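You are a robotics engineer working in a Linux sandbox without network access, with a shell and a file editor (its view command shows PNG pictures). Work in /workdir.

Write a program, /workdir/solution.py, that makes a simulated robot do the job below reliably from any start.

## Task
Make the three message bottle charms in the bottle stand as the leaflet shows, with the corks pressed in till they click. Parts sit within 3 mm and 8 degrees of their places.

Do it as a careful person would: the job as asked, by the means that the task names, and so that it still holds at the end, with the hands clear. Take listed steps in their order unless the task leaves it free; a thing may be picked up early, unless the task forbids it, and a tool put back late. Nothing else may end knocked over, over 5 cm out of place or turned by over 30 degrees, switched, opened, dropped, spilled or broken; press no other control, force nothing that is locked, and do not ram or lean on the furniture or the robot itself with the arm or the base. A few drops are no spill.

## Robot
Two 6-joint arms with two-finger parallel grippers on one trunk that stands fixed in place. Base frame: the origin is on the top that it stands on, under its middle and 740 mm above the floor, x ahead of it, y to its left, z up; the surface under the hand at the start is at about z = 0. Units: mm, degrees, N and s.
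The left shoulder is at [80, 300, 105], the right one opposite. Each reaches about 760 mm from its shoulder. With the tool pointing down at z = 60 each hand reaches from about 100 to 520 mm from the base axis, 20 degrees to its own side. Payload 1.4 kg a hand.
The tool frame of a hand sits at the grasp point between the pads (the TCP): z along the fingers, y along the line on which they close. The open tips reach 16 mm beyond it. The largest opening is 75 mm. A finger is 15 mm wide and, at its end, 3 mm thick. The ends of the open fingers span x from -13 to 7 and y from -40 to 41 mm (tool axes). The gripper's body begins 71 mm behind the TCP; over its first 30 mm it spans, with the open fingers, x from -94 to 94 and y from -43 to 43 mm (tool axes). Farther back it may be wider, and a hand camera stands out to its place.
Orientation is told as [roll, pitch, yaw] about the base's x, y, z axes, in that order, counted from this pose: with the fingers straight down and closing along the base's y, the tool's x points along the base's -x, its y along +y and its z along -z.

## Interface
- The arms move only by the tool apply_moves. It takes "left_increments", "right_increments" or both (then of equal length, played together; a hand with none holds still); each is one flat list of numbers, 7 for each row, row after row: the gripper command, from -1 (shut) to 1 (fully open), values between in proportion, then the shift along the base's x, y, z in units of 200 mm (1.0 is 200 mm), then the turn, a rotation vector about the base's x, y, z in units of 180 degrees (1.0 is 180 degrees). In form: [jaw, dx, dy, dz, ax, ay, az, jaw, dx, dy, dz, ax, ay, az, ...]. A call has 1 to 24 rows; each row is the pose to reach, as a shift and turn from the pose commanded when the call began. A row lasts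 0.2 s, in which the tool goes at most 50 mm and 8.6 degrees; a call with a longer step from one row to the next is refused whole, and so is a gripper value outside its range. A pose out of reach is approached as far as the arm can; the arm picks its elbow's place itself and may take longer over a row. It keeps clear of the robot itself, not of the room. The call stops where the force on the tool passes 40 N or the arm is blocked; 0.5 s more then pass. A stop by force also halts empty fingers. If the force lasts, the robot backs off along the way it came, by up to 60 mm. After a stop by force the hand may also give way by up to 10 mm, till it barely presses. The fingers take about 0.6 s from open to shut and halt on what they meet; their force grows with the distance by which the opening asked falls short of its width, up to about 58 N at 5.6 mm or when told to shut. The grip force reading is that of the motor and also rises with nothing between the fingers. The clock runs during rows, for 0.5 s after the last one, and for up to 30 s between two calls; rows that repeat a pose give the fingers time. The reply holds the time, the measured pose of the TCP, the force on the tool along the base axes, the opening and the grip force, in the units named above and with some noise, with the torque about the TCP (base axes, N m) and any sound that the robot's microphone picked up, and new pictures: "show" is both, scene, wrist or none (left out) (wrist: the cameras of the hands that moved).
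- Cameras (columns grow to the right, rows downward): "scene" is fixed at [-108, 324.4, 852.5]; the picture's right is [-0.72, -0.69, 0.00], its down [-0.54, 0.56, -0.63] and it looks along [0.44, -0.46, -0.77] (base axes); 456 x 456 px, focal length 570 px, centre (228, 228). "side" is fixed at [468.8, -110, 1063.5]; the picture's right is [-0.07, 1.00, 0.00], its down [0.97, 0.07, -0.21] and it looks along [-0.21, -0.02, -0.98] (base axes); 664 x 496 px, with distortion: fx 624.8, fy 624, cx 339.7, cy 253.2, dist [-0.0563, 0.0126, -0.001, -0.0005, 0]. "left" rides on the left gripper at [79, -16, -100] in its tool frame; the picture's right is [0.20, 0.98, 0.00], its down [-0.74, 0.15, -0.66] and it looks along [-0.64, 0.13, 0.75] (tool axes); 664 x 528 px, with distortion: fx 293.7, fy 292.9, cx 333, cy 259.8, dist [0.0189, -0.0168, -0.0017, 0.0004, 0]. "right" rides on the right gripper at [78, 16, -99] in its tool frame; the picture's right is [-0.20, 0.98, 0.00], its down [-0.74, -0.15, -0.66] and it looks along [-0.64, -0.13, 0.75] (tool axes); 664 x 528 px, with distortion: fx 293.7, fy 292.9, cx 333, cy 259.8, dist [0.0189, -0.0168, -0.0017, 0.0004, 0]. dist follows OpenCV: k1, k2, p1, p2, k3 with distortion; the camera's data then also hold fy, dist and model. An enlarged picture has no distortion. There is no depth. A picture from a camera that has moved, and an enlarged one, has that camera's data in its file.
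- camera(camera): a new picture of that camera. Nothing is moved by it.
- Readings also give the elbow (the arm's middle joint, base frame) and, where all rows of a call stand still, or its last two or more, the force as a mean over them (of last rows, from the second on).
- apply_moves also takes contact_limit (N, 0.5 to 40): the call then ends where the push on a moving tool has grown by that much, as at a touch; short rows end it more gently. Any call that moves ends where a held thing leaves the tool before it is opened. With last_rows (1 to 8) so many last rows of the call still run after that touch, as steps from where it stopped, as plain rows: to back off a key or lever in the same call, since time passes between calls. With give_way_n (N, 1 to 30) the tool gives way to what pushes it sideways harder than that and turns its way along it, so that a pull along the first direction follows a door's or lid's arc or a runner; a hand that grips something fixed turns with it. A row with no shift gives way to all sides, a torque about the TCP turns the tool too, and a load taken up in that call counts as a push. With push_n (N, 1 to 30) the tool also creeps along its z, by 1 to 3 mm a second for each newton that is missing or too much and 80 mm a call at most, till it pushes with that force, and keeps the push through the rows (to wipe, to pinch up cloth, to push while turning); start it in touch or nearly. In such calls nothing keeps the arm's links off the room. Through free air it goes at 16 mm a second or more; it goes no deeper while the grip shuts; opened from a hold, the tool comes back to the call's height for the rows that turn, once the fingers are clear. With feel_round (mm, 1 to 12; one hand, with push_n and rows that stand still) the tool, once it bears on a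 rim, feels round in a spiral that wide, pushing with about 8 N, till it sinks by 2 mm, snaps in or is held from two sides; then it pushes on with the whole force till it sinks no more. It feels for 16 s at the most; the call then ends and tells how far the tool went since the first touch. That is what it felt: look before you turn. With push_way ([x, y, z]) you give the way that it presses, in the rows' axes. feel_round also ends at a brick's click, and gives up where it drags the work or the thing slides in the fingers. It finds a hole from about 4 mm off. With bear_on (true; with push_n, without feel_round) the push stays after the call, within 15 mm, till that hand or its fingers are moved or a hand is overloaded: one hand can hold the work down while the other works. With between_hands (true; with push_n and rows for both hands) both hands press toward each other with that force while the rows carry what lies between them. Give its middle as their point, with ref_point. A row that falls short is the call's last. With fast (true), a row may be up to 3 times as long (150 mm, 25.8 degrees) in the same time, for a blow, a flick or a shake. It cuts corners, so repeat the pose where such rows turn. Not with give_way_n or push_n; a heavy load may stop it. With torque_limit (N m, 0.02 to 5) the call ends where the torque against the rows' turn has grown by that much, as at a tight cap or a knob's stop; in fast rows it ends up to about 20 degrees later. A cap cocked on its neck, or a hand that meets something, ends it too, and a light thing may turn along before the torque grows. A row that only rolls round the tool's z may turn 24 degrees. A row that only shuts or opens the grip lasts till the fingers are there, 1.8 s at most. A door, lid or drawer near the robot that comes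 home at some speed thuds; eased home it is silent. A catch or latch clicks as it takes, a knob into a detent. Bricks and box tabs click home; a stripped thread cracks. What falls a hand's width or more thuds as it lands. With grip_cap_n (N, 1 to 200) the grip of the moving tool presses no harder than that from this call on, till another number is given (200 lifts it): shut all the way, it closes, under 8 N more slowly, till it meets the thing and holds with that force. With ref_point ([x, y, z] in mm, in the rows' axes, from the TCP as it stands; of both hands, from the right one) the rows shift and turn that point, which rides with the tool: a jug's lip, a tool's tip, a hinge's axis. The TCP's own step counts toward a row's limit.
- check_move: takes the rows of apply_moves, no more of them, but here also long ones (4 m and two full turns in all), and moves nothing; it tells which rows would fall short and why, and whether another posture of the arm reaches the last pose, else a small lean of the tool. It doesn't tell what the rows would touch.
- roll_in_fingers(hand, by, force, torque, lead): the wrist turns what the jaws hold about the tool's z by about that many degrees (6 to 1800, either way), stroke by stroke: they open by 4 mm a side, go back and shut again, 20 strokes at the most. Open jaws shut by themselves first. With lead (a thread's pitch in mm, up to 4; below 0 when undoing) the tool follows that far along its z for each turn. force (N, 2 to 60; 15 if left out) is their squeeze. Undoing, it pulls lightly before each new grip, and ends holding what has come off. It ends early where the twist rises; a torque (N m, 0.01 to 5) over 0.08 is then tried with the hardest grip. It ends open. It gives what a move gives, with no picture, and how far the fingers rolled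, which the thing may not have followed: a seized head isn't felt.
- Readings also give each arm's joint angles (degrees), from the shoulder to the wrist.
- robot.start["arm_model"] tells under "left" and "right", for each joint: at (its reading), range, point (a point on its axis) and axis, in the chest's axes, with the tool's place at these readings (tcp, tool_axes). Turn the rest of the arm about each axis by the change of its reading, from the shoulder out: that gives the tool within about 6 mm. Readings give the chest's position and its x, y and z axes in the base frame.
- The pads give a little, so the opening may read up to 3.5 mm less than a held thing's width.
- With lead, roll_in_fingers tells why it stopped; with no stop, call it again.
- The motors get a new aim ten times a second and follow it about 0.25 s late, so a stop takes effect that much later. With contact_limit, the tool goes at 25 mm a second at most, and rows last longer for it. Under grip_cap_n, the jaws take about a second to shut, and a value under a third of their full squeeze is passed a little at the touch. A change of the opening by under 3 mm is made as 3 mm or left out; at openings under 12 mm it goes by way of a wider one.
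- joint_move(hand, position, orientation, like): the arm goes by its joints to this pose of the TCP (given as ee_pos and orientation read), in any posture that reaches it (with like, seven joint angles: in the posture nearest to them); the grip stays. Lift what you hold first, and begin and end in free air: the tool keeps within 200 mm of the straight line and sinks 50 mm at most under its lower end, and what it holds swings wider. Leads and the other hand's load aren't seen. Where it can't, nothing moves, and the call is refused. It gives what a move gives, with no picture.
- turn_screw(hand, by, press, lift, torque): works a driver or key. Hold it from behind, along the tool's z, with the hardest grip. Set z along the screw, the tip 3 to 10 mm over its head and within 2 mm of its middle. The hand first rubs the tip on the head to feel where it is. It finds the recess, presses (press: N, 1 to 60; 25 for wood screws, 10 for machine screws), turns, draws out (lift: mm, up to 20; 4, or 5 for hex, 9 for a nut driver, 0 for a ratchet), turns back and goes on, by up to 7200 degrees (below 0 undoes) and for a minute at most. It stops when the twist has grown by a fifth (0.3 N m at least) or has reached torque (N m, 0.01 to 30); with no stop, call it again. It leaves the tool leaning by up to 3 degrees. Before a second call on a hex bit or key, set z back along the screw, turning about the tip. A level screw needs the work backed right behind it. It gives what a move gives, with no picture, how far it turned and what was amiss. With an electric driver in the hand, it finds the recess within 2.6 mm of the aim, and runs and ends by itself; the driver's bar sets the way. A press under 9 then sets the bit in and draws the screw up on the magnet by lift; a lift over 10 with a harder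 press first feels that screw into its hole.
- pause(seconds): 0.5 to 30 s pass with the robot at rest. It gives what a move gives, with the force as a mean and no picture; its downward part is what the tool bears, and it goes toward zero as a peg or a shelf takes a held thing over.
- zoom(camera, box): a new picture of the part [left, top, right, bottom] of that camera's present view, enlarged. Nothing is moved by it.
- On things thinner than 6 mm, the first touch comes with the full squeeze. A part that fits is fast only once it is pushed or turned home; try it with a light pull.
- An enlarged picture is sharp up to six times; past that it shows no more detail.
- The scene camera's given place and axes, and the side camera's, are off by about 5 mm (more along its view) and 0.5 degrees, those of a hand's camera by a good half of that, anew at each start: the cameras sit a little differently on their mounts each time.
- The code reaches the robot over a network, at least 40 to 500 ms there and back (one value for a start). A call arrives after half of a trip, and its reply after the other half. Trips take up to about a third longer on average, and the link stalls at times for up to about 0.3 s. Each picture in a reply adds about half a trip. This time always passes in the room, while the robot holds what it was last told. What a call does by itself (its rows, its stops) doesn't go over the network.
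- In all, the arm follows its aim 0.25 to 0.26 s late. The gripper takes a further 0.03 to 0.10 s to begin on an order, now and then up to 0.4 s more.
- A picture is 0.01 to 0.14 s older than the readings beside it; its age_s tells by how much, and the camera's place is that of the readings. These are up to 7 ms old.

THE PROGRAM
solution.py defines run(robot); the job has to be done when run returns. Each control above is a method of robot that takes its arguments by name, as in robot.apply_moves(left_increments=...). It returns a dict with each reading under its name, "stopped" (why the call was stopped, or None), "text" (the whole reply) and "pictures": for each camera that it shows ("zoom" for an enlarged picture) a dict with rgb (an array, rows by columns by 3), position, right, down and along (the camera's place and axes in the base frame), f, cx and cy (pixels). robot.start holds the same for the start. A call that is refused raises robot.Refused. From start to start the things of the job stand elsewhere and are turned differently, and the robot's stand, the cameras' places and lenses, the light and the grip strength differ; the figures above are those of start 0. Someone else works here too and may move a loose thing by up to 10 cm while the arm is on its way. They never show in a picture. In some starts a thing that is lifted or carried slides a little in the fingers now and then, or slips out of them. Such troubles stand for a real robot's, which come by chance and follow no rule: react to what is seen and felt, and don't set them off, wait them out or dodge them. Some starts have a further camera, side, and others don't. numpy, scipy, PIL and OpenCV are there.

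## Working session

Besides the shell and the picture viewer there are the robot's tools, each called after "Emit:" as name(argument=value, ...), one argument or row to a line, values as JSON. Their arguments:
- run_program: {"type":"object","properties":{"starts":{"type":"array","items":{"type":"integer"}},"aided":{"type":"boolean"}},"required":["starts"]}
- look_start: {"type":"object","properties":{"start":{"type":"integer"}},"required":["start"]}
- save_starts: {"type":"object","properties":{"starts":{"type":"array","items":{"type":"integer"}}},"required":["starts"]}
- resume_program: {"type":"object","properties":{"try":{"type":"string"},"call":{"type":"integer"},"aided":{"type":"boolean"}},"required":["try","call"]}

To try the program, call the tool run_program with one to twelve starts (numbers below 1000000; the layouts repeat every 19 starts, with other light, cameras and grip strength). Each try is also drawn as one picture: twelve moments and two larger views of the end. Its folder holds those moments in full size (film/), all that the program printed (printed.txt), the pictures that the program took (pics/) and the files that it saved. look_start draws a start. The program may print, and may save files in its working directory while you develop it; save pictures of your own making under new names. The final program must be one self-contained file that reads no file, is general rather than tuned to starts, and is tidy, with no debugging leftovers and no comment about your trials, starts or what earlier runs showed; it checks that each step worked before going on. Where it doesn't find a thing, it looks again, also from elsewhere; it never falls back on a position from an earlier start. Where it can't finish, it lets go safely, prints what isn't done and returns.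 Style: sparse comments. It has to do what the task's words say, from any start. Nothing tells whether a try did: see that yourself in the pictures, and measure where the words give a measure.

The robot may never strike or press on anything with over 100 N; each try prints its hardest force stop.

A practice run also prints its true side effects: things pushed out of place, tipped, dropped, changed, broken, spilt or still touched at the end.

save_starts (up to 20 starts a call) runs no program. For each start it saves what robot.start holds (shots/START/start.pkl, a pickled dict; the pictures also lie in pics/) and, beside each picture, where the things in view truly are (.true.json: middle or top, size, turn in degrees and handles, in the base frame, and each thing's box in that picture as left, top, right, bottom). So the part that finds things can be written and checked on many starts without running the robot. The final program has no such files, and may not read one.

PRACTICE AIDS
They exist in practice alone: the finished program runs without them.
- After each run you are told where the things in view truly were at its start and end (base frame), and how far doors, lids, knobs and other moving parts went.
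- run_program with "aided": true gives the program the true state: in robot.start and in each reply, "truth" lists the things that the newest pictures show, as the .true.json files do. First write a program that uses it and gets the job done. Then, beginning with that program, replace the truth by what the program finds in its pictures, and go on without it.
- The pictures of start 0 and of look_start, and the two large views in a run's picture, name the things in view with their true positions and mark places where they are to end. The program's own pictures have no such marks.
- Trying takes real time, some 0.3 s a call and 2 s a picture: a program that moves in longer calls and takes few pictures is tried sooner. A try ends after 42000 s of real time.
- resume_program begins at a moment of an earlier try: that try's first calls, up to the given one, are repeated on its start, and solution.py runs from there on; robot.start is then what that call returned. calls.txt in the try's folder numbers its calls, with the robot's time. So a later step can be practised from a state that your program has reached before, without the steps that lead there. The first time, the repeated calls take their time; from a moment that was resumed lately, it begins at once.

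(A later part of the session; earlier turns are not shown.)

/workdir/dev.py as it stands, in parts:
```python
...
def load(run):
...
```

Emit:
run_program(
  starts=[19,20,22,28],
  aided=true,
)

```text
start 19: the program ran to its end; ended at 1092 s after 774 calls; force stops 0; side effects: vial cork is still touched; picture: runs/018_start19/film.png
truly, at the start (base frame, mm): charm bottle middle [416.0, 93.0, 37.0], turned -47.0 degrees; pink glass pearl middle [470.0, -383.0, 15.0], turned 142.0 degrees; blue paper scroll middle [360.0, -462.0, 23.0], turned -90.0 degrees; charm bottle middle [331.0, 181.0, 37.0], turned -79.0 degrees; yellow glass pearl middle [403.0, -343.0, 15.0], turned 149.0 degrees; green paper scroll middle [477.0, -412.0, 23.0], turned -156.0 degrees; charm bottle middle [331.0, 110.0, 37.0], turned 0.0 degrees; teal glass pearl middle [389.0, -444.0, 15.0], turned -115.0 degrees; red paper scroll middle [373.0, -517.0, 23.0], turned -116.0 degrees; cork stopper middle [321.0, -46.0, 18.0], turned 30.0 degrees; cork stopper middle [391.0, -34.0, 18.0], turned 21.0 degrees; cork stopper middle [410.0, 163.0, 18.0], turned 0.0 degrees; floral fabric middle [387.0, 330.0, 24.0], its own corners [[320.0, 420.0, 5.0], [261.0, 324.0, 0.0], [400.0, 241.0, 26.0], [510.0, 243.0, 1.0]], 23% lying open; black glass pearl middle [309.0, -438.0, 18.0], turned -90.0 degrees; scroll board middle [359.0, -462.0, 9.0], turned -90.0 degrees; purple paper scroll middle [419.0, -487.0, 23.0], turned -90.0 degrees
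truly, at the end (base frame, mm): charm bottle middle [317.0, -197.0, 41.0], turned -68.0 degrees; pink glass pearl middle [318.0, -141.0, 22.0], turned -62.0 degrees; blue paper scroll middle [317.0, -140.0, 43.0], turned -25.0 degrees; charm bottle middle [317.0, -253.0, 41.0], turned -132.0 degrees; yellow glass pearl middle [316.0, -197.0, 22.0], turned 166.0 degrees; green paper scroll middle [318.0, -196.0, 43.0], turned -122.0 degrees; charm bottle middle [318.0, -141.0, 41.0], turned -22.0 degrees; teal glass pearl middle [383.0, -69.0, 7.0], turned -171.0 degrees; red paper scroll middle [375.0, -517.0, 23.0], turned -115.0 degrees; cork stopper middle [319.0, -48.0, 55.0], turned 29.0 degrees; cork stopper middle [391.0, -34.0, 18.0], turned 21.0 degrees; cork stopper middle [410.0, 163.0, 18.0], turned 0.0 degrees; bottle board middle [306.0, 68.0, 10.0], turned -94.0 degrees; bottle stand middle [317.0, -197.0, 11.0], turned -90.0 degrees; black glass pearl middle [311.0, -441.0, 18.0], turned -88.0 degrees; scroll board middle [361.0, -464.0, 9.0], turned -88.0 degrees
T330 install pearl 0 no loose pink pearl was found
T349 install pearl 1 the right arm was stopped: stopped in row 3 (right hand): the held thing left the tool; the commanded pose is now the measured one
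T378 install pearl 2 no way to take the teal pearl
T476 install pearl 0 no loose pink pearl was found
T526 install pearl 1 no loose yellow pearl was found
T529 install pearl 2 no way to take the teal pearl
T611 install pearl 1 no loose yellow pearl was found
T614 install pearl 2 no way to take the teal pearl
T674 install pearl 2 no way to take the teal pearl
T677 install pearl 2 no way to take the teal pearl
T689 install pearl 2 no way to take the teal pearl
T774 install cork 0 no free way for the left arm
T774 install cork 1 no free way for the left arm
T774 install cork 0 no free way for the left arm
T774 install cork 1 no free way for the left arm
T774 install cork 0 no free way for the left arm
T774 install cork 1 no free way for the left arm
T774 install cork 0 no free way for the left arm
T774 install cork 1 no free way for the left arm
T774 install cork 0 no free way for the left arm
T774 install cork 1 no free way for the left arm
T774 install cork 0 no free way for the left arm
T774 install cork 1 no free way for the left arm
T774 park right no free way for the left arm
T774 park left no free way for the left arm
T774 park right no free way for the left arm
T774 park left no free way for the left arm
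Not done: the left charm lacks its cork.
Not done: the middle charm lacks its cork.
Not done: the right charm lacks its pearl, scroll, cork.

start 20: the program ran to its end; ended at 651 s after 444 calls; force stops 0; side effects: vial cork is still touched; picture: runs/018_start20/film.png
truly, at the start (base frame, mm): charm bottle middle [451.0, -36.0, 37.0], turned 164.0 degrees; pink glass pearl middle [363.0, -413.0, 15.0], turned -123.0 degrees; blue paper scroll middle [459.0, -435.0, 23.0], turned 66.0 degrees; charm bottle middle [326.0, 144.0, 37.0], turned 7.0 degrees; yellow glass pearl middle [349.0, -319.0, 7.0], turned 35.0 degrees; green paper scroll middle [388.0, -456.0, 23.0], turned -97.0 degrees; charm bottle middle [341.0, 29.0, 37.0], turned 99.0 degrees; teal glass pearl middle [389.0, -365.0, 15.0], turned -63.0 degrees; red paper scroll middle [467.0, -375.0, 23.0], turned 155.0 degrees; cork stopper middle [476.0, 215.0, 10.0], turned -91.0 degrees; cork stopper middle [404.0, 143.0, 18.0], turned -83.0 degrees; cork stopper middle [378.0, 66.0, 18.0], turned -178.0 degrees; floral fabric middle [387.0, 330.0, 23.0], its own corners [[320.0, 420.0, 5.0], [261.0, 324.0, 0.0], [400.0, 241.0, 26.0], [513.0, 247.0, 2.0]], 23% lying open; bottle stand middle [317.0, -197.0, 11.0], turned -90.0 degrees; black glass pearl middle [307.0, -427.0, 18.0], turned -90.0 degrees; scroll board middle [357.0, -452.0, 9.0], turned -90.0 degrees
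truly, at the end (base frame, mm): charm bottle middle [317.0, -141.0, 41.0], turned 167.0 degrees; pink glass pearl middle [317.0, -141.0, 22.0], turned -63.0 degrees; blue paper scroll middle [318.0, -141.0, 43.0], turned 123.0 degrees; charm bottle middle [317.0, -253.0, 41.0], turned -35.0 degrees; yellow glass pearl middle [317.0, -199.0, 21.0], turned 172.0 degrees; green paper scroll middle [317.0, -196.0, 43.0], turned -52.0 degrees; charm bottle middle [317.0, -197.0, 41.0], turned 70.0 degrees; teal glass pearl middle [317.0, -253.0, 22.0], turned -43.0 degrees; red paper scroll middle [318.0, -253.0, 43.0], turned 174.0 degrees; cork stopper middle [476.0, 216.0, 50.0], turned -90.0 degrees; cork stopper middle [317.0, -198.0, 77.0], turned 87.0 degrees; cork stopper middle [378.0, 66.0, 18.0], turned -178.0 degrees; floral fabric middle [387.0, 330.0, 23.0], its own corners [[320.0, 420.0, 5.0], [261.0, 324.0, 0.0], [398.0, 241.0, 26.0], [514.0, 246.0, 2.0]], 23% lying open; bottle board middle [356.0, 36.0, 10.0], turned -92.0 degrees; bottle stand middle [317.0, -197.0, 11.0], turned -90.0 degrees; black glass pearl middle [307.0, -427.0, 18.0], turned -90.0 degrees
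T155 install pearl 0 no way to take the pink pearl
T158 install pearl 1 no way to take the yellow pearl
T161 install pearl 2 no way to take the teal pearl
T239 install pearl 2 the teal pearl does not show in the fingers
T373 install cork 0 no way to take the cork
T444 install cork 2 no free way for the left arm
T444 install cork 0 a straight move is out of reach
T444 install cork 2 a straight move is out of reach
T444 install cork 0 a straight move is out of reach
T444 install cork 2 a straight move is out of reach
T444 install cork 0 a straight move is out of reach
T444 install cork 2 a straight move is out of reach
T444 install cork 0 a straight move is out of reach
T444 install cork 2 a straight move is out of reach
T444 install cork 0 a straight move is out of reach
T444 install cork 2 a straight move is out of reach
T444 align 1 a straight move is out of reach
T444 align 1 a straight move is out of reach
T444 park right a straight move is out of reach
T444 park left a straight move is out of reach
T444 park right a straight move is out of reach
T444 park left a straight move is out of reach
Not done: the left charm lacks its cork.
Not done: the eyelet of the middle charm is askew.
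Not done: the right charm lacks its cork.

start 22: the program ran to its end; ended at 788 s after 559 calls; force stops 0; side effects: none; picture: runs/018_start22/film.png
truly, at the start (base frame, mm): charm bottle middle [406.0, 96.0, 37.0], turned 16.0 degrees; pink glass pearl middle [311.0, -494.0, 15.0], turned 169.0 degrees; blue paper scroll middle [334.0, -604.0, 23.0], turned -9.0 degrees; charm bottle middle [303.0, -101.0, 37.0], turned 3.0 degrees; yellow glass pearl middle [417.0, -532.0, 15.0], turned -23.0 degrees; green paper scroll middle [409.0, -405.0, 23.0], turned -129.0 degrees; charm bottle middle [375.0, 143.0, 29.0], turned 99.0 degrees; teal glass pearl middle [293.0, -405.0, 15.0], turned 140.0 degrees; red paper scroll middle [400.0, -469.0, 23.0], turned -69.0 degrees; cork stopper middle [252.0, -97.0, 18.0], turned 3.0 degrees; cork stopper middle [454.0, 86.0, 10.0], turned 45.0 degrees; cork stopper middle [323.0, 118.0, 18.0], turned -52.0 degrees; floral fabric middle [337.0, 280.0, 24.0], its own corners [[270.0, 370.0, 5.0], [211.0, 274.0, 0.0], [350.0, 191.0, 26.0], [460.0, 193.0, 1.0]], 23% lying open; bottle charm leaflet middle [578.0, -278.0, 133.0], turned -91.0 degrees; bottle stand middle [267.0, -247.0, 11.0], turned -90.0 degrees; purple paper scroll middle [373.0, -537.0, 23.0], turned -82.0 degrees
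truly, at the end (base frame, mm): charm bottle middle [267.0, -246.0, 41.0], turned -31.0 degrees; pink glass pearl middle [268.0, -190.0, 22.0], turned -126.0 degrees; blue paper scroll middle [267.0, -192.0, 43.0], turned 75.0 degrees; charm bottle middle [267.0, -191.0, 41.0], turned -5.0 degrees; yellow glass pearl middle [267.0, -247.0, 22.0], turned -78.0 degrees; green paper scroll middle [267.0, -246.0, 43.0], turned -102.0 degrees; charm bottle middle [267.0, -303.0, 41.0], turned 33.0 degrees; teal glass pearl middle [266.0, -303.0, 21.0], turned 81.0 degrees; red paper scroll middle [268.0, -303.0, 43.0], turned -39.0 degrees; cork stopper middle [267.0, -191.0, 76.0], turned -90.0 degrees; cork stopper middle [267.0, -303.0, 76.0], turned -91.0 degrees; cork stopper middle [267.0, -246.0, 76.0], turned 92.0 degrees; floral fabric middle [337.0, 280.0, 24.0], its own corners [[270.0, 370.0, 5.0], [211.0, 274.0, 0.0], [350.0, 191.0, 26.0], [460.0, 193.0, 1.0]], 23% lying open; bottle stand middle [267.0, -247.0, 11.0], turned -90.0 degrees; black glass pearl middle [257.0, -502.0, 18.0], turned -82.0 degrees; bottle charm leaflet middle [578.0, -278.0, 133.0], turned -91.0 degrees
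T156 install pearl 0 no room to take the pink pearl

start 28: the program ran to its end; ended at 1038 s after 526 calls; force stops 0; side effects: none; picture: runs/018_start28/film.png
truly, at the start (base frame, mm): charm bottle middle [317.0, -175.0, 29.0], turned -131.0 degrees; pink glass pearl middle [376.0, -594.0, 15.0], turned 17.0 degrees; blue paper scroll middle [388.0, -671.0, 23.0], turned 153.0 degrees; charm bottle middle [375.0, -175.0, 29.0], turned 145.0 degrees; yellow glass pearl middle [312.0, -672.0, 15.0], turned 18.0 degrees; green paper scroll middle [271.0, -663.0, 23.0], turned 152.0 degrees; charm bottle middle [246.0, 91.0, 37.0], turned 58.0 degrees; teal glass pearl middle [297.0, -615.0, 15.0], turned -122.0 degrees; red paper scroll middle [295.0, -461.0, 23.0], turned 12.0 degrees; cork stopper middle [345.0, 12.0, 18.0], turned -64.0 degrees; cork stopper middle [341.0, -59.0, 18.0], turned 138.0 degrees; cork stopper middle [238.0, 37.0, 18.0], turned 96.0 degrees; bottle charm leaflet middle [527.0, -297.0, 133.0], turned -90.0 degrees; floral fabric middle [287.0, 230.0, 24.0], its own corners [[220.0, 320.0, 5.0], [161.0, 224.0, 0.0], [300.0, 141.0, 26.0], [410.0, 143.0, 1.0]], 23% lying open; bottle stand middle [217.0, -297.0, 11.0], turned -90.0 degrees; scroll board middle [274.0, -557.0, 9.0], turned -90.0 degrees
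truly, at the end (base frame, mm): charm bottle middle [217.0, -241.0, 41.0], turned -138.0 degrees; pink glass pearl middle [218.0, -240.0, 22.0], turned -16.0 degrees; blue paper scroll middle [216.0, -242.0, 43.0], turned -154.0 degrees; charm bottle middle [217.0, -297.0, 41.0], turned 117.0 degrees; yellow glass pearl middle [216.0, -298.0, 22.0], turned -35.0 degrees; green paper scroll middle [218.0, -297.0, 43.0], turned -160.0 degrees; charm bottle middle [217.0, -354.0, 41.0], turned -37.0 degrees; teal glass pearl middle [216.0, -354.0, 22.0], turned -136.0 degrees; red paper scroll middle [218.0, -353.0, 43.0], turned 25.0 degrees; cork stopper middle [344.0, 11.0, 18.0], turned -153.0 degrees; cork stopper middle [217.0, -241.0, 76.0], turned -89.0 degrees; cork stopper middle [217.0, -354.0, 76.0], turned -90.0 degrees; floral fabric middle [287.0, 230.0, 24.0], its own corners [[220.0, 320.0, 5.0], [161.0, 224.0, 0.0], [300.0, 141.0, 26.0], [410.0, 143.0, 1.0]], 23% lying open; bottle stand middle [217.0, -297.0, 11.0], turned -90.0 degrees; bottle charm leaflet middle [527.0, -297.0, 133.0], turned -90.0 degrees; black glass pearl middle [224.0, -532.0, 18.0], turned -90.0 degrees
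T224 install pearl 2 the teal pearl does not show in the fingers
T439 install cork 1 no free way for the left arm
T507 install cork 1 no way to take the cork
T510 install cork 1 no way to take the cork
T513 install cork 1 no way to take the cork
T516 install cork 1 no way to take the cork
T519 install cork 1 no way to take the cork
Not done: the middle charm lacks its cork.
```

```bash
cd /workdir; cp -r src bak/c5b; cat > lg.sh <<'E'
#!/bin/bash
# lg.sh run from to [grep -v pattern]: log lines between two call numbers
awk -v a=$2 -v b=$3 '{n=substr($1,2)+0; if (n>=a && n<=b) print}' /workdir/runs/$1/log.txt | grep -v -E "${4:-zzzz}" | sed -E 's/ [0-9]+s\]/]/; s/\[ +/[/g; s/ +/ /g; s/\. / /g; s/\.\]/]/g' | cut -c1-${5:-170}
E
chmod +x lg.sh; grep -E "BEGIN|PLAN|TROUBLE|STOP|TEXT|CRASH" runs/018_start19/log.txt | sed -E 's/ +/ /g' | cut -c1-150 | head -60
```

```text
[100 213s] BEGIN install bottle 0 clock 184.1
[103 218s] PLAN bottle [325. 111. 38.] [0. 0. 1.] right home cost 6 at [ 6.5 0. 25.9] lean 20 open 33.5 0s
[130 253s] BEGIN install bottle 1 clock 228.7
[134 260s] PLAN bottle [408. 94. 37.] [-0. 0. 1.] right home cost 13 at [ 9.5 -0. 24.5] lean 30 open 33.5 1s
[168 304s] BEGIN install bottle 2 clock 280.8
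[172 312s] PLAN bottle [325. 182. 38.] [0. 0. 1.] right home cost 14 at [ 9.5 0. 24.5] lean 30 open 33.5 2s
[200 357s] BEGIN install pearl 0 clock 332.8
[330 565s] TROUBLE install pearl 0 no loose pink pearl was found
[331 566s] BEGIN install pearl 1 clock 526.1
[338 577s] PLAN yellow pearl [ 303. -537. 12.] [0. 0. 1.] right home cost 28 at [ 0. 0. 13.5] lean 0 open 27.0 2s
[349 592s] STOP stopped in row 3 (right hand): the held thing left the tool; the commanded pose is now the measured one
[349 592s] TEXT stopped in row 3 (right hand): the held thing left the tool; the commanded pose is now the measured one
[349 592s] TROUBLE install pearl 1 the right arm was stopped: stopped in row 3 (right hand): the held thing left the tool; the commanded pose is now t
[350 593s] BEGIN install pearl 2 clock 555.2
[378 634s] PLAN teal pearl NONE
[378 634s] TROUBLE install pearl 2 no way to take the teal pearl
[378 634s] BEGIN install pearl 0 clock 585.4
[476 756s] TROUBLE install pearl 0 no loose pink pearl was found
[476 756s] BEGIN install pearl 1 clock 702.1
[526 813s] TROUBLE install pearl 1 no loose yellow pearl was found
[526 813s] BEGIN install pearl 2 clock 755.5
[529 821s] PLAN teal pearl NONE
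[529 821s] TROUBLE install pearl 2 no way to take the teal pearl
[529 821s] BEGIN install pearl 0 clock 758.4
[536 833s] PLAN pink pearl [ 461. -120. 6.] [-0. 0. 1.] right home cost 16 at [ 0. 0. 13.5] lean 0 open 27.0 1s
[563 861s] BEGIN install pearl 1 clock 804.7
[611 917s] TROUBLE install pearl 1 no loose yellow pearl was found
[611 917s] BEGIN install pearl 2 clock 862.5
[614 925s] PLAN teal pearl NONE
[614 925s] TROUBLE install pearl 2 no way to take the teal pearl
[614 925s] BEGIN install pearl 1 clock 866.5
[636 957s] PLAN yellow pearl [ 395. -263. 7.] [0. 0. 1.] right home cost 11 at [ 0. 0. 13.5] lean -0 open 27.0 1s
[662 983s] BEGIN install pearl 2 clock 929.9
[674 1001s] PLAN teal pearl NONE
[674 1001s] TROUBLE install pearl 2 no way to take the teal pearl
[674 1001s] BEGIN install pearl 2 clock 942.5
[677 1012s] PLAN teal pearl NONE
[677 1012s] TROUBLE install pearl 2 no way to take the teal pearl
[677 1013s] BEGIN install pearl 2 clock 951.3
[689 1036s] PLAN teal pearl NONE
[689 1036s] TROUBLE install pearl 2 no way to take the teal pearl
[689 1036s] BEGIN install scroll 0 clock 970.2
[692 1042s] PLAN blue scroll [ 353. -463. 23.] [-0. -0. 1.] right home cost 2 at [ 1.7 0. 17.8] lean 10 open 26 0s
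[718 1071s] BEGIN install scroll 1 clock 1012.8
[722 1077s] PLAN green scroll [ 470. -412. 23.] [-0. -0. 1.] right home cost 2 at [ 1.7 0. 17.8] lean 10 open 26 0s
[750 1107s] BEGIN install cork 0 clock 1051.3
[763 1133s] PLAN cork [314. -45. 18.] [-0.51 0.86 -0.01] left up cost 62 at [ 2. 0. 12.] lean -44 open 33.5 3s
[774 1149s] TROUBLE install cork 0 no free way for the left arm
[774 1150s] TROUBLE install cork 1 no free way for the left arm
[774 1152s] TROUBLE install cork 0 no free way for the left arm
[774 1153s] TROUBLE install cork 1 no free way for the left arm
[774 1154s] TROUBLE install cork 0 no free way for the left arm
[774 1156s] TROUBLE install cork 1 no free way for the left arm
[774 1157s] TROUBLE install cork 0 no free way for the left arm
[774 1158s] TROUBLE install cork 1 no free way for the left arm
[774 1159s] TROUBLE install cork 0 no free way for the left arm
[774 1160s] TROUBLE install cork 1 no free way for the left arm
[774 1161s] TROUBLE install cork 0 no free way for the left arm
[774 1162s] TROUBLE install cork 1 no free way for the left arm
[774 1164s] TROUBLE park right no free way for the left arm
```

View /workdir/runs/018_start19/film.png

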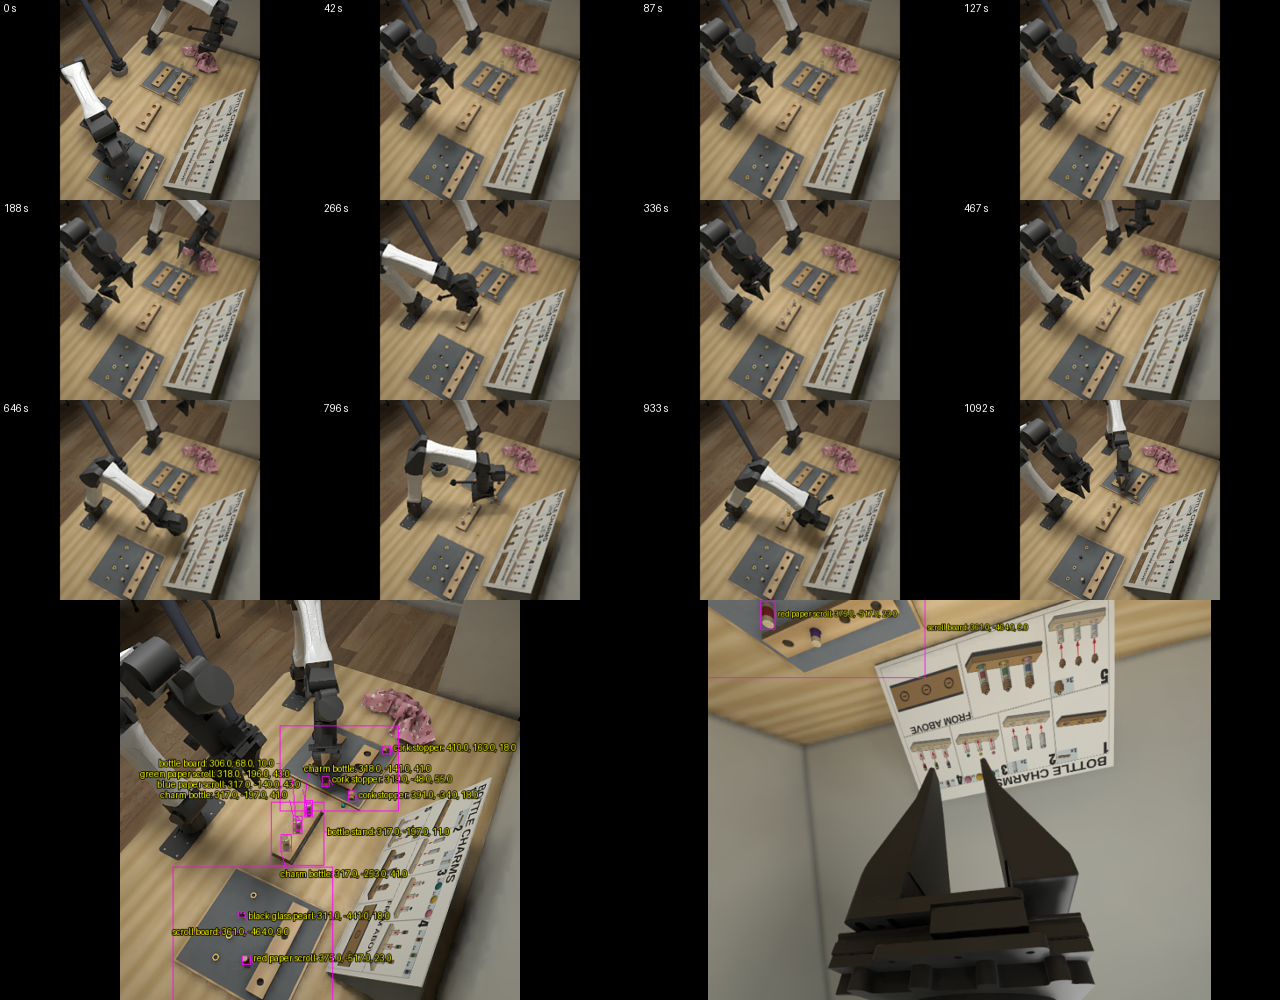

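```bash
cd /workdir; cat > tr.py <<'E'
# tr.py run word...: how true things changed over a run
import pickle,sys,numpy as np
V=pickle.load(open(f'/workdir/runs/{sys.argv[1]}/views.pkl','rb'))
last={}
for k,d in enumerate(V):
    for t in d['truth'] or []:
        if any(w in t['name'] for w in sys.argv[2:]):
            c=np.array(t['centre']); L=last.setdefault(t['name'],[])
            if not any(np.abs(c-o).max()<1.6 for o in L[-(3 if 'cork' in t['name'] or 'charm b' in t['name'] else 1):]):
                L.append(c); print('v%d n%d'%(k,d['n']),t['name'],c,t.get('turn',t.get('turned')),t.get('tilt'))
E
python3 tr.py 018_start19 pearl board | head -50
```

```text
v0 n3 pink glass pearl [ 470. -383.   15.] None 0
v0 n3 yellow glass pearl [ 403. -343.   15.] None 0
v0 n3 teal glass pearl [ 389. -444.   15.] None 27
v0 n3 black glass pearl [ 309. -438.   18.] None 0
v0 n3 scroll board [ 359. -462.    9.] None 0
v2 n7 bottle board [306.  68.  10.] None 0
v179 n352 pink glass pearl [ 468. -121.    7.] None 148
v179 n352 yellow glass pearl [ 402. -264.    7.] None 11
v179 n352 teal glass pearl [383. -69.   7.] None 88
v179 n352 scroll board [ 361. -464.    9.] None 0
v179 n352 black glass pearl [ 311. -441.   18.] None 0
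v305 n549 pink glass pearl [ 318. -143.  121.] None 148
v307 n553 pink glass pearl [ 316. -141.   89.] None 149
v309 n562 pink glass pearl [ 318. -141.   22.] None 120
v362 n648 yellow glass pearl [ 320. -196.  119.] None 10
v364 n652 yellow glass pearl [ 315. -197.   89.] None 10
v366 n661 yellow glass pearl [ 316. -197.   22.] None 12
```

```bash
cd /workdir; grep -c . runs/018_start19/calls.txt; sed -n 1,12p runs/018_start19/calls.txt | cut -c1-160; ./lg.sh 018_start19 0 100 "NOT|seated|seen" | head -50
```

```text
774
1 2.3 s apply_moves
2 7.6 s apply_moves
3 7.7 s camera
4 14.7 s apply_moves
5 14.8 s camera
6 19.7 s apply_moves
7 19.9 s camera
8 25.8 s apply_moves
9 25.9 s camera
10 28.6 s apply_moves
11 28.7 s camera
12 34.5 s apply_moves
[3] look v0 right [-68 -21 14 83 -23 99] ['sc'] inno [6.36 4.3 ]
[4] command off [-2.8 -0.1 -1.6]
[5] look v1 right [12 -42 19 85 0 82] ['sc', 'st'] inno [4.75 3.21]
[6] command off [1.6 -0.2 1.3]
[7] look v2 right [10 10 -10 82 -33 50] ['st', 'bo'] inno [4.38 0.86]
[8] command off [2.2 -0.2 2.6]
[9] look v3 right [8 -2 10 82 17 -101] ['sc', 'st'] inno [4.54 0.59]
[11] look v4 right [70 -16 27 81 27 -97] ['bo', 'st'] inno [4.18 0.4 ]
[13] command off [1.8 0.6 -2.2]
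[14] look v5 right [-73 27 -25 85 -26 26] ['sc'] inno [1.02 0.15]
[15] command off [-2 -0.7 1.7]
[16] command off [-1.4 0.1 -1.7]
[17] look v6 right [-25 1 -5 80 7 -27] ['sc'] inno [0.75 0.21]
[28] look v16 right [-7 3 -8 81 -5 -11] ['sc'] inno [0.44 0.09]
[35] command off [0.5 2 1.5]
[36] look v23 right [15 11 -13 77 -17 10] ['bo', 'sc', 'st'] inno [0.62 0.22]
[45] command off [-0.5 -0.5 -2.4]
[46] command off [2.6 -0.3 0.3]
[47] look v32 left [-33 10 -12 75 12 -32] ['bo', 'st'] inno [7.58 2.12]
[51] command off [-2 -0.3 -0.8]
[52] look v36 left [6 17 -18 83 24 -9] ['bo'] inno [1.18 0.23]
[53] command off [-3.1 -0.6 -1 ]
[54] command off [0.8 -1.7 0.8]
[55] look v37 right [-48 21 -27 75 -8 36] ['sc'] inno [0.73 0.09]
[57] look v38 right [-49 3 -8 82 6 36] ['sc'] inno [0.62 0.18]
[58] command off [2 -0.4 -1.4]
[59] look v39 right [-11 21 -21 81 -29 12] ['sc'] inno [0.57 0.16]
[61] look v40 right [19 -7 8 82 -25 -2] ['bo', 'sc', 'st'] inno [0.6 0.14]
[62] command off [0.3 -1.5 2 ]
[64] look v41 left [-30 -18 10 84 -2 -31] ['bo'] inno [0.7 0.15]
[66] command off [2 3.7 0.7]
[67] look v43 left [-22 18 -17 66 8 -66] ['bo'] inno [2.45 0.05]
[69] command off [-2.8 -1.7 -2 ]
[70] command off [1.9 -0.4 -1.9]
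[71] look v45 right [-50 23 -19 85 -12 35] ['sc'] inno [0.81 0.02]
[73] look v46 right [-33 22 -7 81 -27 51] ['sc', 'st'] inno [0.92 0.22]
[74] command off [-1.5 3.4 0.7]
[75] look v47 right [2 20 -5 72 -29 74] ['bo', 'st'] inno [0.39 0.17]
[76] command off [-1.2 -3.8 -0.2]
[77] command off [1 -2.7 2.2]
[78] look v48 left [-25 34 -30 83 19 -56] ['bo'] inno [1.09 0.23]
[79] command off [-0.2 0.5 2.6]
[80] look v49 left [6 28 -18 80 23 -55] ['bo'] inno [0.5 0.1]
[81] command off [-0.1 1.1 -3.9]
[82] command off [2.7 -0.3 -1.3]
[83] look v50 right [-63 41 -39 82 -27 68] ['sc'] inno [0.71 0.15]
[85] command off [-2.4 2.1 1.8]
[86] look v52 right [-68 20 -14 85 -10 79] ['sc'] inno [0.84 0.17]
[87] command off [2 -1.1 -4.2]
[88] look v53 right [-38 -13 19 84 -9 49] ['sc'] inno [0.46 0.3 ]
```

```bash
cd /workdir; ./lg.sh 018_start19 0 350 "seated|look|command" | grep -E "pearl|jaw" | head -40; cat fits.py
```

```text
[18] seen f0 teal pearl [384.8 -445.1 8.4] [0 0 1] q0.94 c0.96 m0.024 k0.0 err [4 -1.8 -6.6] tilt 0/27
[21] NOT f3 pink pearl [460.6 -383 17 ] [0 -0 1] q0.58 c0.30 m0.028 k0.0 err [-1.1 -0.8 2 ] tilt 0/0
[26] NOT f8 yellow pearl [395.4 -342.5 15 ] [-0.01 0 1 ] q0.57 c0.24 m0.135 k0.0 err [0.7 -0.2 0 ] tilt 1/0
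[29] NOT f9 pink pearl [460.4 -382.4 16.9] [-0 0 1] q0.84 c0.50 m0.022 k0.0 err [-1.3 -0.4 1.9] tilt 0/0
[30] NOT f10 yellow pearl [394.5 -342.9 15.5] [-0.01 -0.01 1 ] q0.77 c0.30 m0.083 k0.0 err [-0.2 -0.7 0.5] tilt 1/0
[38] NOT f16 pink pearl [460.2 -381.7 17 ] [0 0.01 1 ] q0.84 c0.37 m0.025 k0.0 err [-1.3 0.8 2 ] tilt 1/0
[43] NOT f21 yellow pearl [397.4 -347.1 8.8] [-0 0 1] q0.86 c0.19 m0.112 k0.0 err [2.9 -4.6 -6.2] tilt 0/0
[84] NOT f28 pink pearl [412.3 -489.9 25.8] [0.01 -0 1 ] q0.57 c0.17 m0.048 k0.0 err [-51.3 -108.4 10.8] tilt 0/0
[89] seen f29 yellow pearl [303.1 -536.8 11.4] [0 0.02 1 ] q0.78 c0.74 m0.140 k0.0 err [-93.3 -195.2 -3.6] tilt 1/0
[97] NOT f30 pink pearl [341.3 328.5 6.2] [0 0.01 1 ] q0.34 c0.98 m0.032 k0.0 err [-122.2 710.1 -8.8] tilt 1/0
[100] seen f31 pink pearl [310.6 434.3 7.9] [0 0 1] q0.46 c0.86 m0.039 k0.0 err [-152.9 815.9 -7.1] tilt 0/0
[105] jaw 33.5 {} 33.1 0.1
[113] jaw 0 {'grip_cap_n': 20} 19.4 16.3
[126] jaw 35.5 {} 35.3 0.0
[136] jaw 33.5 {} 32.3 0.1
[144] jaw 0 {'grip_cap_n': 20} 19.4 15.8
[164] jaw 35.5 {} 35.3 0.0
[174] jaw 33.5 {} 32.7 0.1
[183] jaw 0 {'grip_cap_n': 20} 19.0 16.4
[196] jaw 35.5 {} 35.7 0.1
[200] BEGIN install pearl 0 clock 332.8
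[204] NOT f49 pink pearl [312.2 431.2 10.2] [0 0 1] q0.02 c0.00 m0.004 k0.0 err [-150.5 813.7 -4.8] tilt 0/0
[208] NOT f50 pink pearl [312.8 429.9 11.1] [0 0 1] q0.02 c0.00 m0.005 k0.0 err [-149.9 812.3 -3.9] tilt 0/0
[225] NOT f54 pink pearl [460.8 -381.7 17 ] [0.01 -0 1 ] q0.75 c0.46 m0.024 k0.0 err [-1.9 0.6 2 ] tilt 1/0
[228] seen f55 pink pearl [461.4 -381.8 16.5] [0 0.01 1 ] q0.93 c0.57 m0.024 k0.0 err [-1.3 0.5 1.5] tilt 1/0
[231] NOT f58 yellow pearl [398.8 -347.1 8.4] [-0 0 1] q0.87 c0.20 m0.113 k0.0 err [3 -4.9 -6.6] tilt 0/0
[240] NOT f61 pink pearl [462.5 -382.9 15 ] [0 0.01 1 ] q0.90 c0.43 m0.024 k0.0 err [-0.1 -0.5 0 ] tilt 0/0
[243] NOT f62 pink pearl [462.3 -382.7 15.3] [0.03 0.01 1 ] q0.69 c0.40 m0.022 k0.0 err [-0.3 -0.3 0.3] tilt 2/0
[246] NOT f63 pink pearl [462.2 -382.6 15.4] [0.01 -0.01 1 ] q0.89 c0.21 m0.031 k0.0 err [-0.4 -0.1 0.4] tilt 1/0
[249] seen f64 pink pearl [461.4 -381.7 17.7] [-0.01 0.02 1 ] q0.94 c0.58 m0.027 k0.0 err [-1.2 0.7 2.7] tilt 1/0
[259] NOT f68 pink pearl [462.6 -382.5 15.4] [-0.01 -0 1 ] q0.94 c0.45 m0.030 k0.0 err [-0 -0.1 0.4] tilt 0/0
[262] NOT f69 pink pearl [462.5 -382.4 15.5] [-0.01 -0.01 1 ] q0.94 c0.34 m0.030 k0.0 err [-0.1 -0.1 0.5] tilt 1/0
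[265] NOT f70 pink pearl [462.5 -382.5 15.6] [-0.05 0.01 1 ] q0.89 c0.17 m0.032 k0.0 err [-0.1 -0.1 0.6] tilt 3/0
[268] NOT f71 pink pearl [462.7 -380.6 18.4] [-0 0 1] q0.94 c0.45 m0.028 k0.0 err [0.1 1.7 3.4] tilt 0/0
[269] NOT f72 yellow pearl [395.2 -342.9 14.8] [-0 0.01 1 ] q0.87 c0.30 m0.097 k0.0 err [-0.4 -0.6 -0.2] tilt 0/0
[271] NOT f74 pink pearl [412.6 -482.6 24.2] [0.01 -0 1 ] q0.50 c0.09 m0.019 k0.0 err [-50 -100.2 9.2] tilt 1/0
[275] NOT f76 pink pearl [461.7 -380.6 17.5] [-0.01 0 1 ] q0.91 c0.41 m0.024 k0.0 err [-0.9 1.7 2.5] tilt 0/0
[276] NOT f77 pink pearl [411.1 -483.3 22.9] [-0.01 0.01 1 ] q0.46 c0.08 m0.022 k0.0 err [-51.5 -101 7.9] tilt 1/0
[289] NOT f78 pink pearl [461.5 -381.7 16.4] [0.02 0.01 1 ] q0.76 c0.51 m0.023 k0.0 err [-1.2 0.7 1.4] tilt 1/0
[313] NOT f80 pink pearl [411.6 -488.7 24.9] [0.01 0.01 1 ] q0.55 c0.21 m0.048 k0.0 err [-51.1 -106.4 9.9] tilt 1/0
# montage of a run's fits: fits.py run [first last | tag]
from dev import *
def show(run,pick):
    V=load(run); F=pickle.load(open(f'runs/{run}/fits.pkl','rb')); ims=[]
    for i,f in enumerate(F):
        if pick(i,f):
            p=Part(f['kind'],f['colour'],f['T']); ims.append(label(draw(view_of(V[f['view']]),p,f['T'],196),f"{run[4:].replace('start','')} f{i} {f['tag']} {p.look}",f['text'][:28]))
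    return ims
if __name__=='__main__':
    ims=[]; cond=eval('lambda i,f: '+sys.argv[1])
    for run in sys.argv[2:]: ims+=show(os.path.basename(run),cond)
    mont(ims[:60],10 if len(ims)>10 else len(ims),'v/a.png'); print(len(ims))
```

```bash
cd /workdir; python3 fits.py "f['kind']=='pearl' and f['tag'] in ('seen','NOT') and i<73" runs/018_start19 runs/018_start20 runs/018_start28
```

```text
43
```

View /workdir/v/a.png

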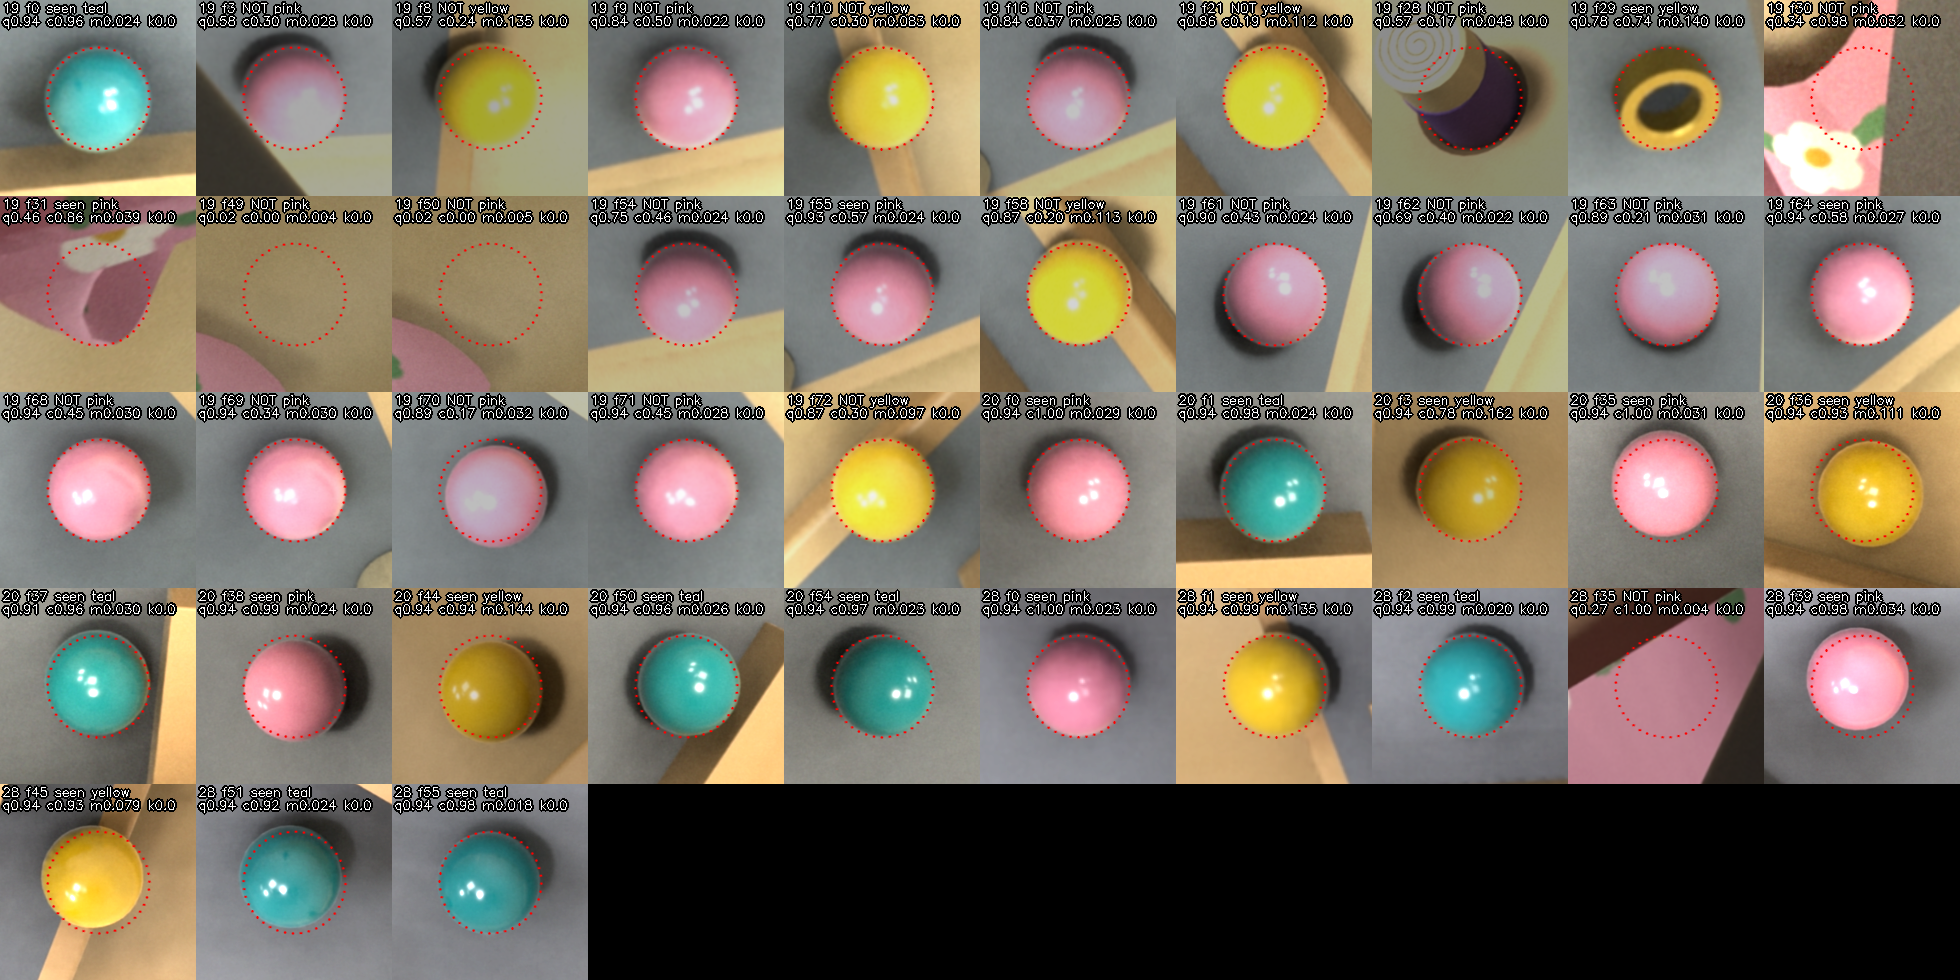

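```bash
cd /workdir; ./lg.sh 018_start19 338 349 "command" | grep -E "jaw|follow|seated"; echo; ./lg.sh 018_start20 152 161 "command"; ./lg.sh 018_start20 226 240 "command|line"; echo; ./lg.sh 018_start28 214 225 "command|line"; echo;  ./lg.sh 018_start22 150 157 "command|line"
```

```text
[338] seated [303.1 -536.5 11.8] err [-92.7 -194.4 -3.2] tilt 0/0
[339] jaw 27.0 {} 27.0 0.0
[342] follow f86 yellow pearl [302.2 -538 11.1] [-0 0 1] err [-93.5 -195.8 -3.9] tilt 0/0
[342] seated [301.4 -536.4 14.6] err [-94.3 -194.2 -0.4] tilt 0/0
[347] jaw 0 {'grip_cap_n': 14} 13.3 17.7

[152] PEER 2 v62 slant 1 []
[152] follow f34 bottle [310.1 -256.6 40.7] [-0 0 1] err [-0.2 0.4 -0.3] tilt 0/0
[152] seated [310 -256.5 41 ] err [-0.3 0.5 -0 ] tilt 0/0
[152] BEGIN install pearl 0 clock 226.9
[154] look v63 right [-26 2 15 60 8 65] ['sc'] inno [0.92 0.08]
[155] seen f35 pink pearl [355.3 -421.7 8.6] [0.03 -0.02 1 ] q0.94 c1.00 m0.031 k0.0 err [0.2 -4.3 -6.4] tilt 2/0
[155] seated [355.3 -421.7 8.6] err [0.2 -4.3 -6.4] tilt 0/0
[155] PLAN pink pearl NONE
[155] TROUBLE install pearl 0 no way to take the pink pearl
[155] BEGIN install pearl 1 clock 229.6
[157] look v65 right [-10 -4 24 56 6 51] ['sc'] inno [1.22 0.08]
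[158] seen f36 yellow pearl [342.1 -325.2 1.5] [0 -0.01 1 ] q0.94 c0.93 m0.111 k0.0 err [0.4 -2 -5.5] tilt 1/0
[158] seated [342.1 -325.2 1.5] err [0.4 -2 -5.5] tilt 0/0
[158] PLAN yellow pearl NONE
[158] TROUBLE install pearl 1 no way to take the yellow pearl
[158] BEGIN install pearl 2 clock 235.3
[160] look v67 right [-14 13 2 68 10 63] ['sc'] inno [0.51 0.07]
[161] seen f37 teal pearl [381.5 -373.1 10.3] [-0.02 -0.01 1 ] q0.91 c0.96 m0.030 k0.0 err [0.3 -3.4 -4.7] tilt 1/0
[161] seated [381.5 -373.1 10.3] err [0.3 -3.4 -4.7] tilt 0/0
[161] PLAN teal pearl NONE
[161] TROUBLE install pearl 2 no way to take the teal pearl
[161] BEGIN install pearl 0 clock 240.9
[226] seen f50 teal pearl [381 -370.3 14.4] [-0.01 -0.01 1 ] q0.94 c0.96 m0.026 k0.0 err [0.1 -0.4 -0.6] tilt 1/0
[226] seated [381 -370.1 14.8] err [0.1 -0.2 -0.2] tilt 0/0
[226] PLAN teal pearl [381 -370 15] [-0 0 1] right home cost 30 at [-3 0 13] lean 10 open 27.0 2s
[227] jaw 27.0 {} 26.0 0.0
[229] look v91 right [-12 11 14 51 -4 -10] ['sc'] inno [0.57 0.07]
[230] follow f51 teal pearl [381.2 -369.9 14 ] [-0 -0 1] err [0.3 -0 -1 ] tilt 0/0
[230] seated [380.6 -369.8 14.8] err [-0.3 0.1 -0.2] tilt 0/0
[235] jaw 0 {'grip_cap_n': 14} 12.1 21.8
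[238] look v93 right [10 3 9 73 -2 -2] ['bo', 'sc', 'st'] inno [0.43 0.04]
[239] TROUBLE install pearl 2 the teal pearl does not show in the fingers

[214] look v88 right [-49 34 -18 72 0 -49] ['sc'] inno [1.51 0.13]
[215] follow f52 teal pearl [293.3 -617.6 14.5] [-0 -0 1] err [0.5 -0.3 -0.5] tilt 0/0
[215] seated [293.1 -617.6 14.9] err [0.3 -0.3 -0.1] tilt 0/0
[220] jaw 0 {'grip_cap_n': 14} 12.1 21.0
[223] look v90 right [-20 -15 26 77 -0 3] ['sc', 'st'] inno [0.66 0.09]
[224] TROUBLE install pearl 2 the teal pearl does not show in the fingers

[151] look v68 right [-71 27 4 83 -28 94] ['sc', 'st'] inno [0.73 0.18]
[152] seen f41 pink pearl [306.7 -497.8 20.2] [-0.01 0 1 ] q0.94 c0.92 m0.028 k0.0 err [0.8 -3.2 5.2] tilt 1/0
[152] seated [306.7 -497.8 20.2] err [0.8 -3.2 5.2] tilt 0/0
[152] PLAN pink pearl [307 -498 20] [-0 -0 1] right home cost 3 at [0 0 8] lean 0 open 27.0 0s
[153] jaw 27.0 {} 27.4 0.0
[155] look v70 right [-39 21 1 66 -1 -1] ['sc'] inno [0.76 0.26]
[156] follow f42 pink pearl [304.5 -494.2 17.7] [-0 0 1] err [-1.4 0.4 2.7] tilt 0/0
[156] seated [305.4 -495.1 15.2] err [-0.5 -0.5 0.2] tilt 0/0
[156] TROUBLE install pearl 0 no room to take the pink pearl
[156] BEGIN install pearl 1 clock 239.6
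```

```bash
cd /workdir; for r in 19 20 22 28; do grep -E "PLAN cork|push|eased|eyelet" runs/018_start$r/log.txt | sed -E 's/ [0-9]+s\]/]/; s/\[ +/[/g; s/ +/ /g' | cut -c1-130 | awk '/eyelet/{printf "%s/%s ",$3,$4;next}{print}'; echo; done
```

```text
[763] PLAN cork [314. -45. 18.] [-0.51 0.86 -0.01] left up cost 62 at [2. 0. 12.] lean -44 open 33.5 3s

[373] PLAN cork NONE
[377] PLAN cork [402. 138. 15.] [-0.99 -0.1 -0. ] left up cost 59 at [2. 0. 12.] lean -44 open 33.5 3s
[399] PLAN cork [299. 6. 32.] [0. -0. 1.] right home cost 10 at [0. 0. 13.5] lean 0 open 33.5 0s
91.2/0.87 89.5/0.89 [423] push 10 F [2.9 1.6 9.4] z 87.0 
[424] push 15 F [2. 0.8 15. ] z 85.6 snapped
[425] eased F [-4.9 -1.4 2. ] z 87.5
[434] PLAN cork [475. 208. 9.] [1. 0. -0.] left relay cost 33 at [0. 0. 12.] lean 90 open 33.5 10s

[342] PLAN cork [250. -99. 14.] [-1. -0.05 0. ] right up cost 70 at [3. 0. 13.] lean -40 open 33.5 7s
[363] PLAN cork [305. -88. 22.] [0. -0. 1.] right home cost 10 at [0. 0. 13.5] lean -0 open 33.5 0s
-102.8/0.89 -90.2/0.92 -91.2/0.92 [392] push 10 F [2. 0.8 9. ] z 88.6 
[393] push 15 F [1.6 0.4 15.1] z 87.1 snapped
[394] eased F [-3.1 -0.7 2.6] z 88.2
[404] PLAN cork [318. 116. 18.] [-0.61 0.79 0. ] left up cost 52 at [2. 0. 12.] lean -40 open 33.5 3s
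[425] PLAN cork [252. 34. 32.] [-0. -0. 1.] right home cost 12 at [0. 0. 13.5] lean -0 open 33.5 0s
43.3/0.90 89.4/0.91 89.9/0.91 [451] push 10 F [2.8 -0.3 9.5] z 88.4 
[452] push 15 F [2.6 -0.2 14.9] z 87.8 
[453] push 20 F [0.6 -1.1 20.1] z 86.4 snapped
[454] eased F [-3.8 -1.2 1.4] z 87.8
[470] PLAN cork [450. 86. 10.] [0.72 -0.69 -0. ] right relay cost 40 at [-3. -0. 13.] lean -90 open 26.5 8s
[496] PLAN cork [353. -163. 10.] [-0.9 -0.45 -0. ] right up cost 51 at [2. 0. 12.] lean -40 open 33.5 6s
[517] PLAN cork [305. -88. 22.] [0. 0. 1.] right home cost 11 at [-0. 0. 13.5] lean -0 open 33.5 0s
153.0/0.91 -86.0/0.91 -90.4/0.91 [542] push 10 F [0.8 0.2 9.6] z 88.4 
[543] push 15 F [0.5 1.1 15.6] z 87.3 snapped
[544] eased F [-2.1 -0.4 -1.5] z 88.7
-90.1/0.83 92.2/0.82 -91.4/0.86 
[357] PLAN cork [334. -62. 18.] [0.75 -0.66 -0. ] right relay cost 35 at [-3. 0. 13.] lean -90 open 26.5 17s
[380] PLAN cork [304. -207. 10.] [-0.93 -0.36 0. ] right up cost 52 at [3. 0. 13.] lean -44 open 33.5 7s
[401] PLAN cork [304. -64. 34.] [-0. 0. 1.] right home cost 11 at [0. 0. 13.5] lean 0 open 33.5 0s
63.1/0.89 90.7/0.91 89.9/0.92 [426] push 10 F [0.5 -0.1 10.3] z 88.8 
[427] push 15 F [1.5 -0.6 15.9] z 88.6 
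[428] push 20 F [1. -0.6 19.7] z 87.2 snapped
[429] eased F [-1.9 -0.2 -0.2] z 88.7
[437] PLAN cork [338. 9. 18.] [-0.46 0.89 0. ] left up cost 83 at [3. -0. 13.] lean -36 open 26.5 70s
[442] PLAN cork [231. 34. 18.] [0.1 -1. 0. ] right up cost 63 at [0. 0. 12.] lean -40 open 26.5 2s
[464] PLAN cork [304. -64. 34.] [-0. -0. 1.] right home cost 11 at [0. 0. 13.5] lean -0 open 33.5 0s
21.0/0.90 89.4/0.92 89.9/0.91 [491] push 10 F [1.5 -0. 10. ] z 88.4 
[492] push 15 F [0.6 0.4 15.6] z 87.8 
[493] push 20 F [0.4 0.6 20.2] z 86.5 snapped
[494] eased F [-2.4 1.6 -0.4] z 88.0
[507] PLAN cork NONE
[510] PLAN cork NONE
[513] PLAN cork NONE
[516] PLAN cork NONE
[519] PLAN cork NONE
91.2/0.84 89.5/0.84 
```

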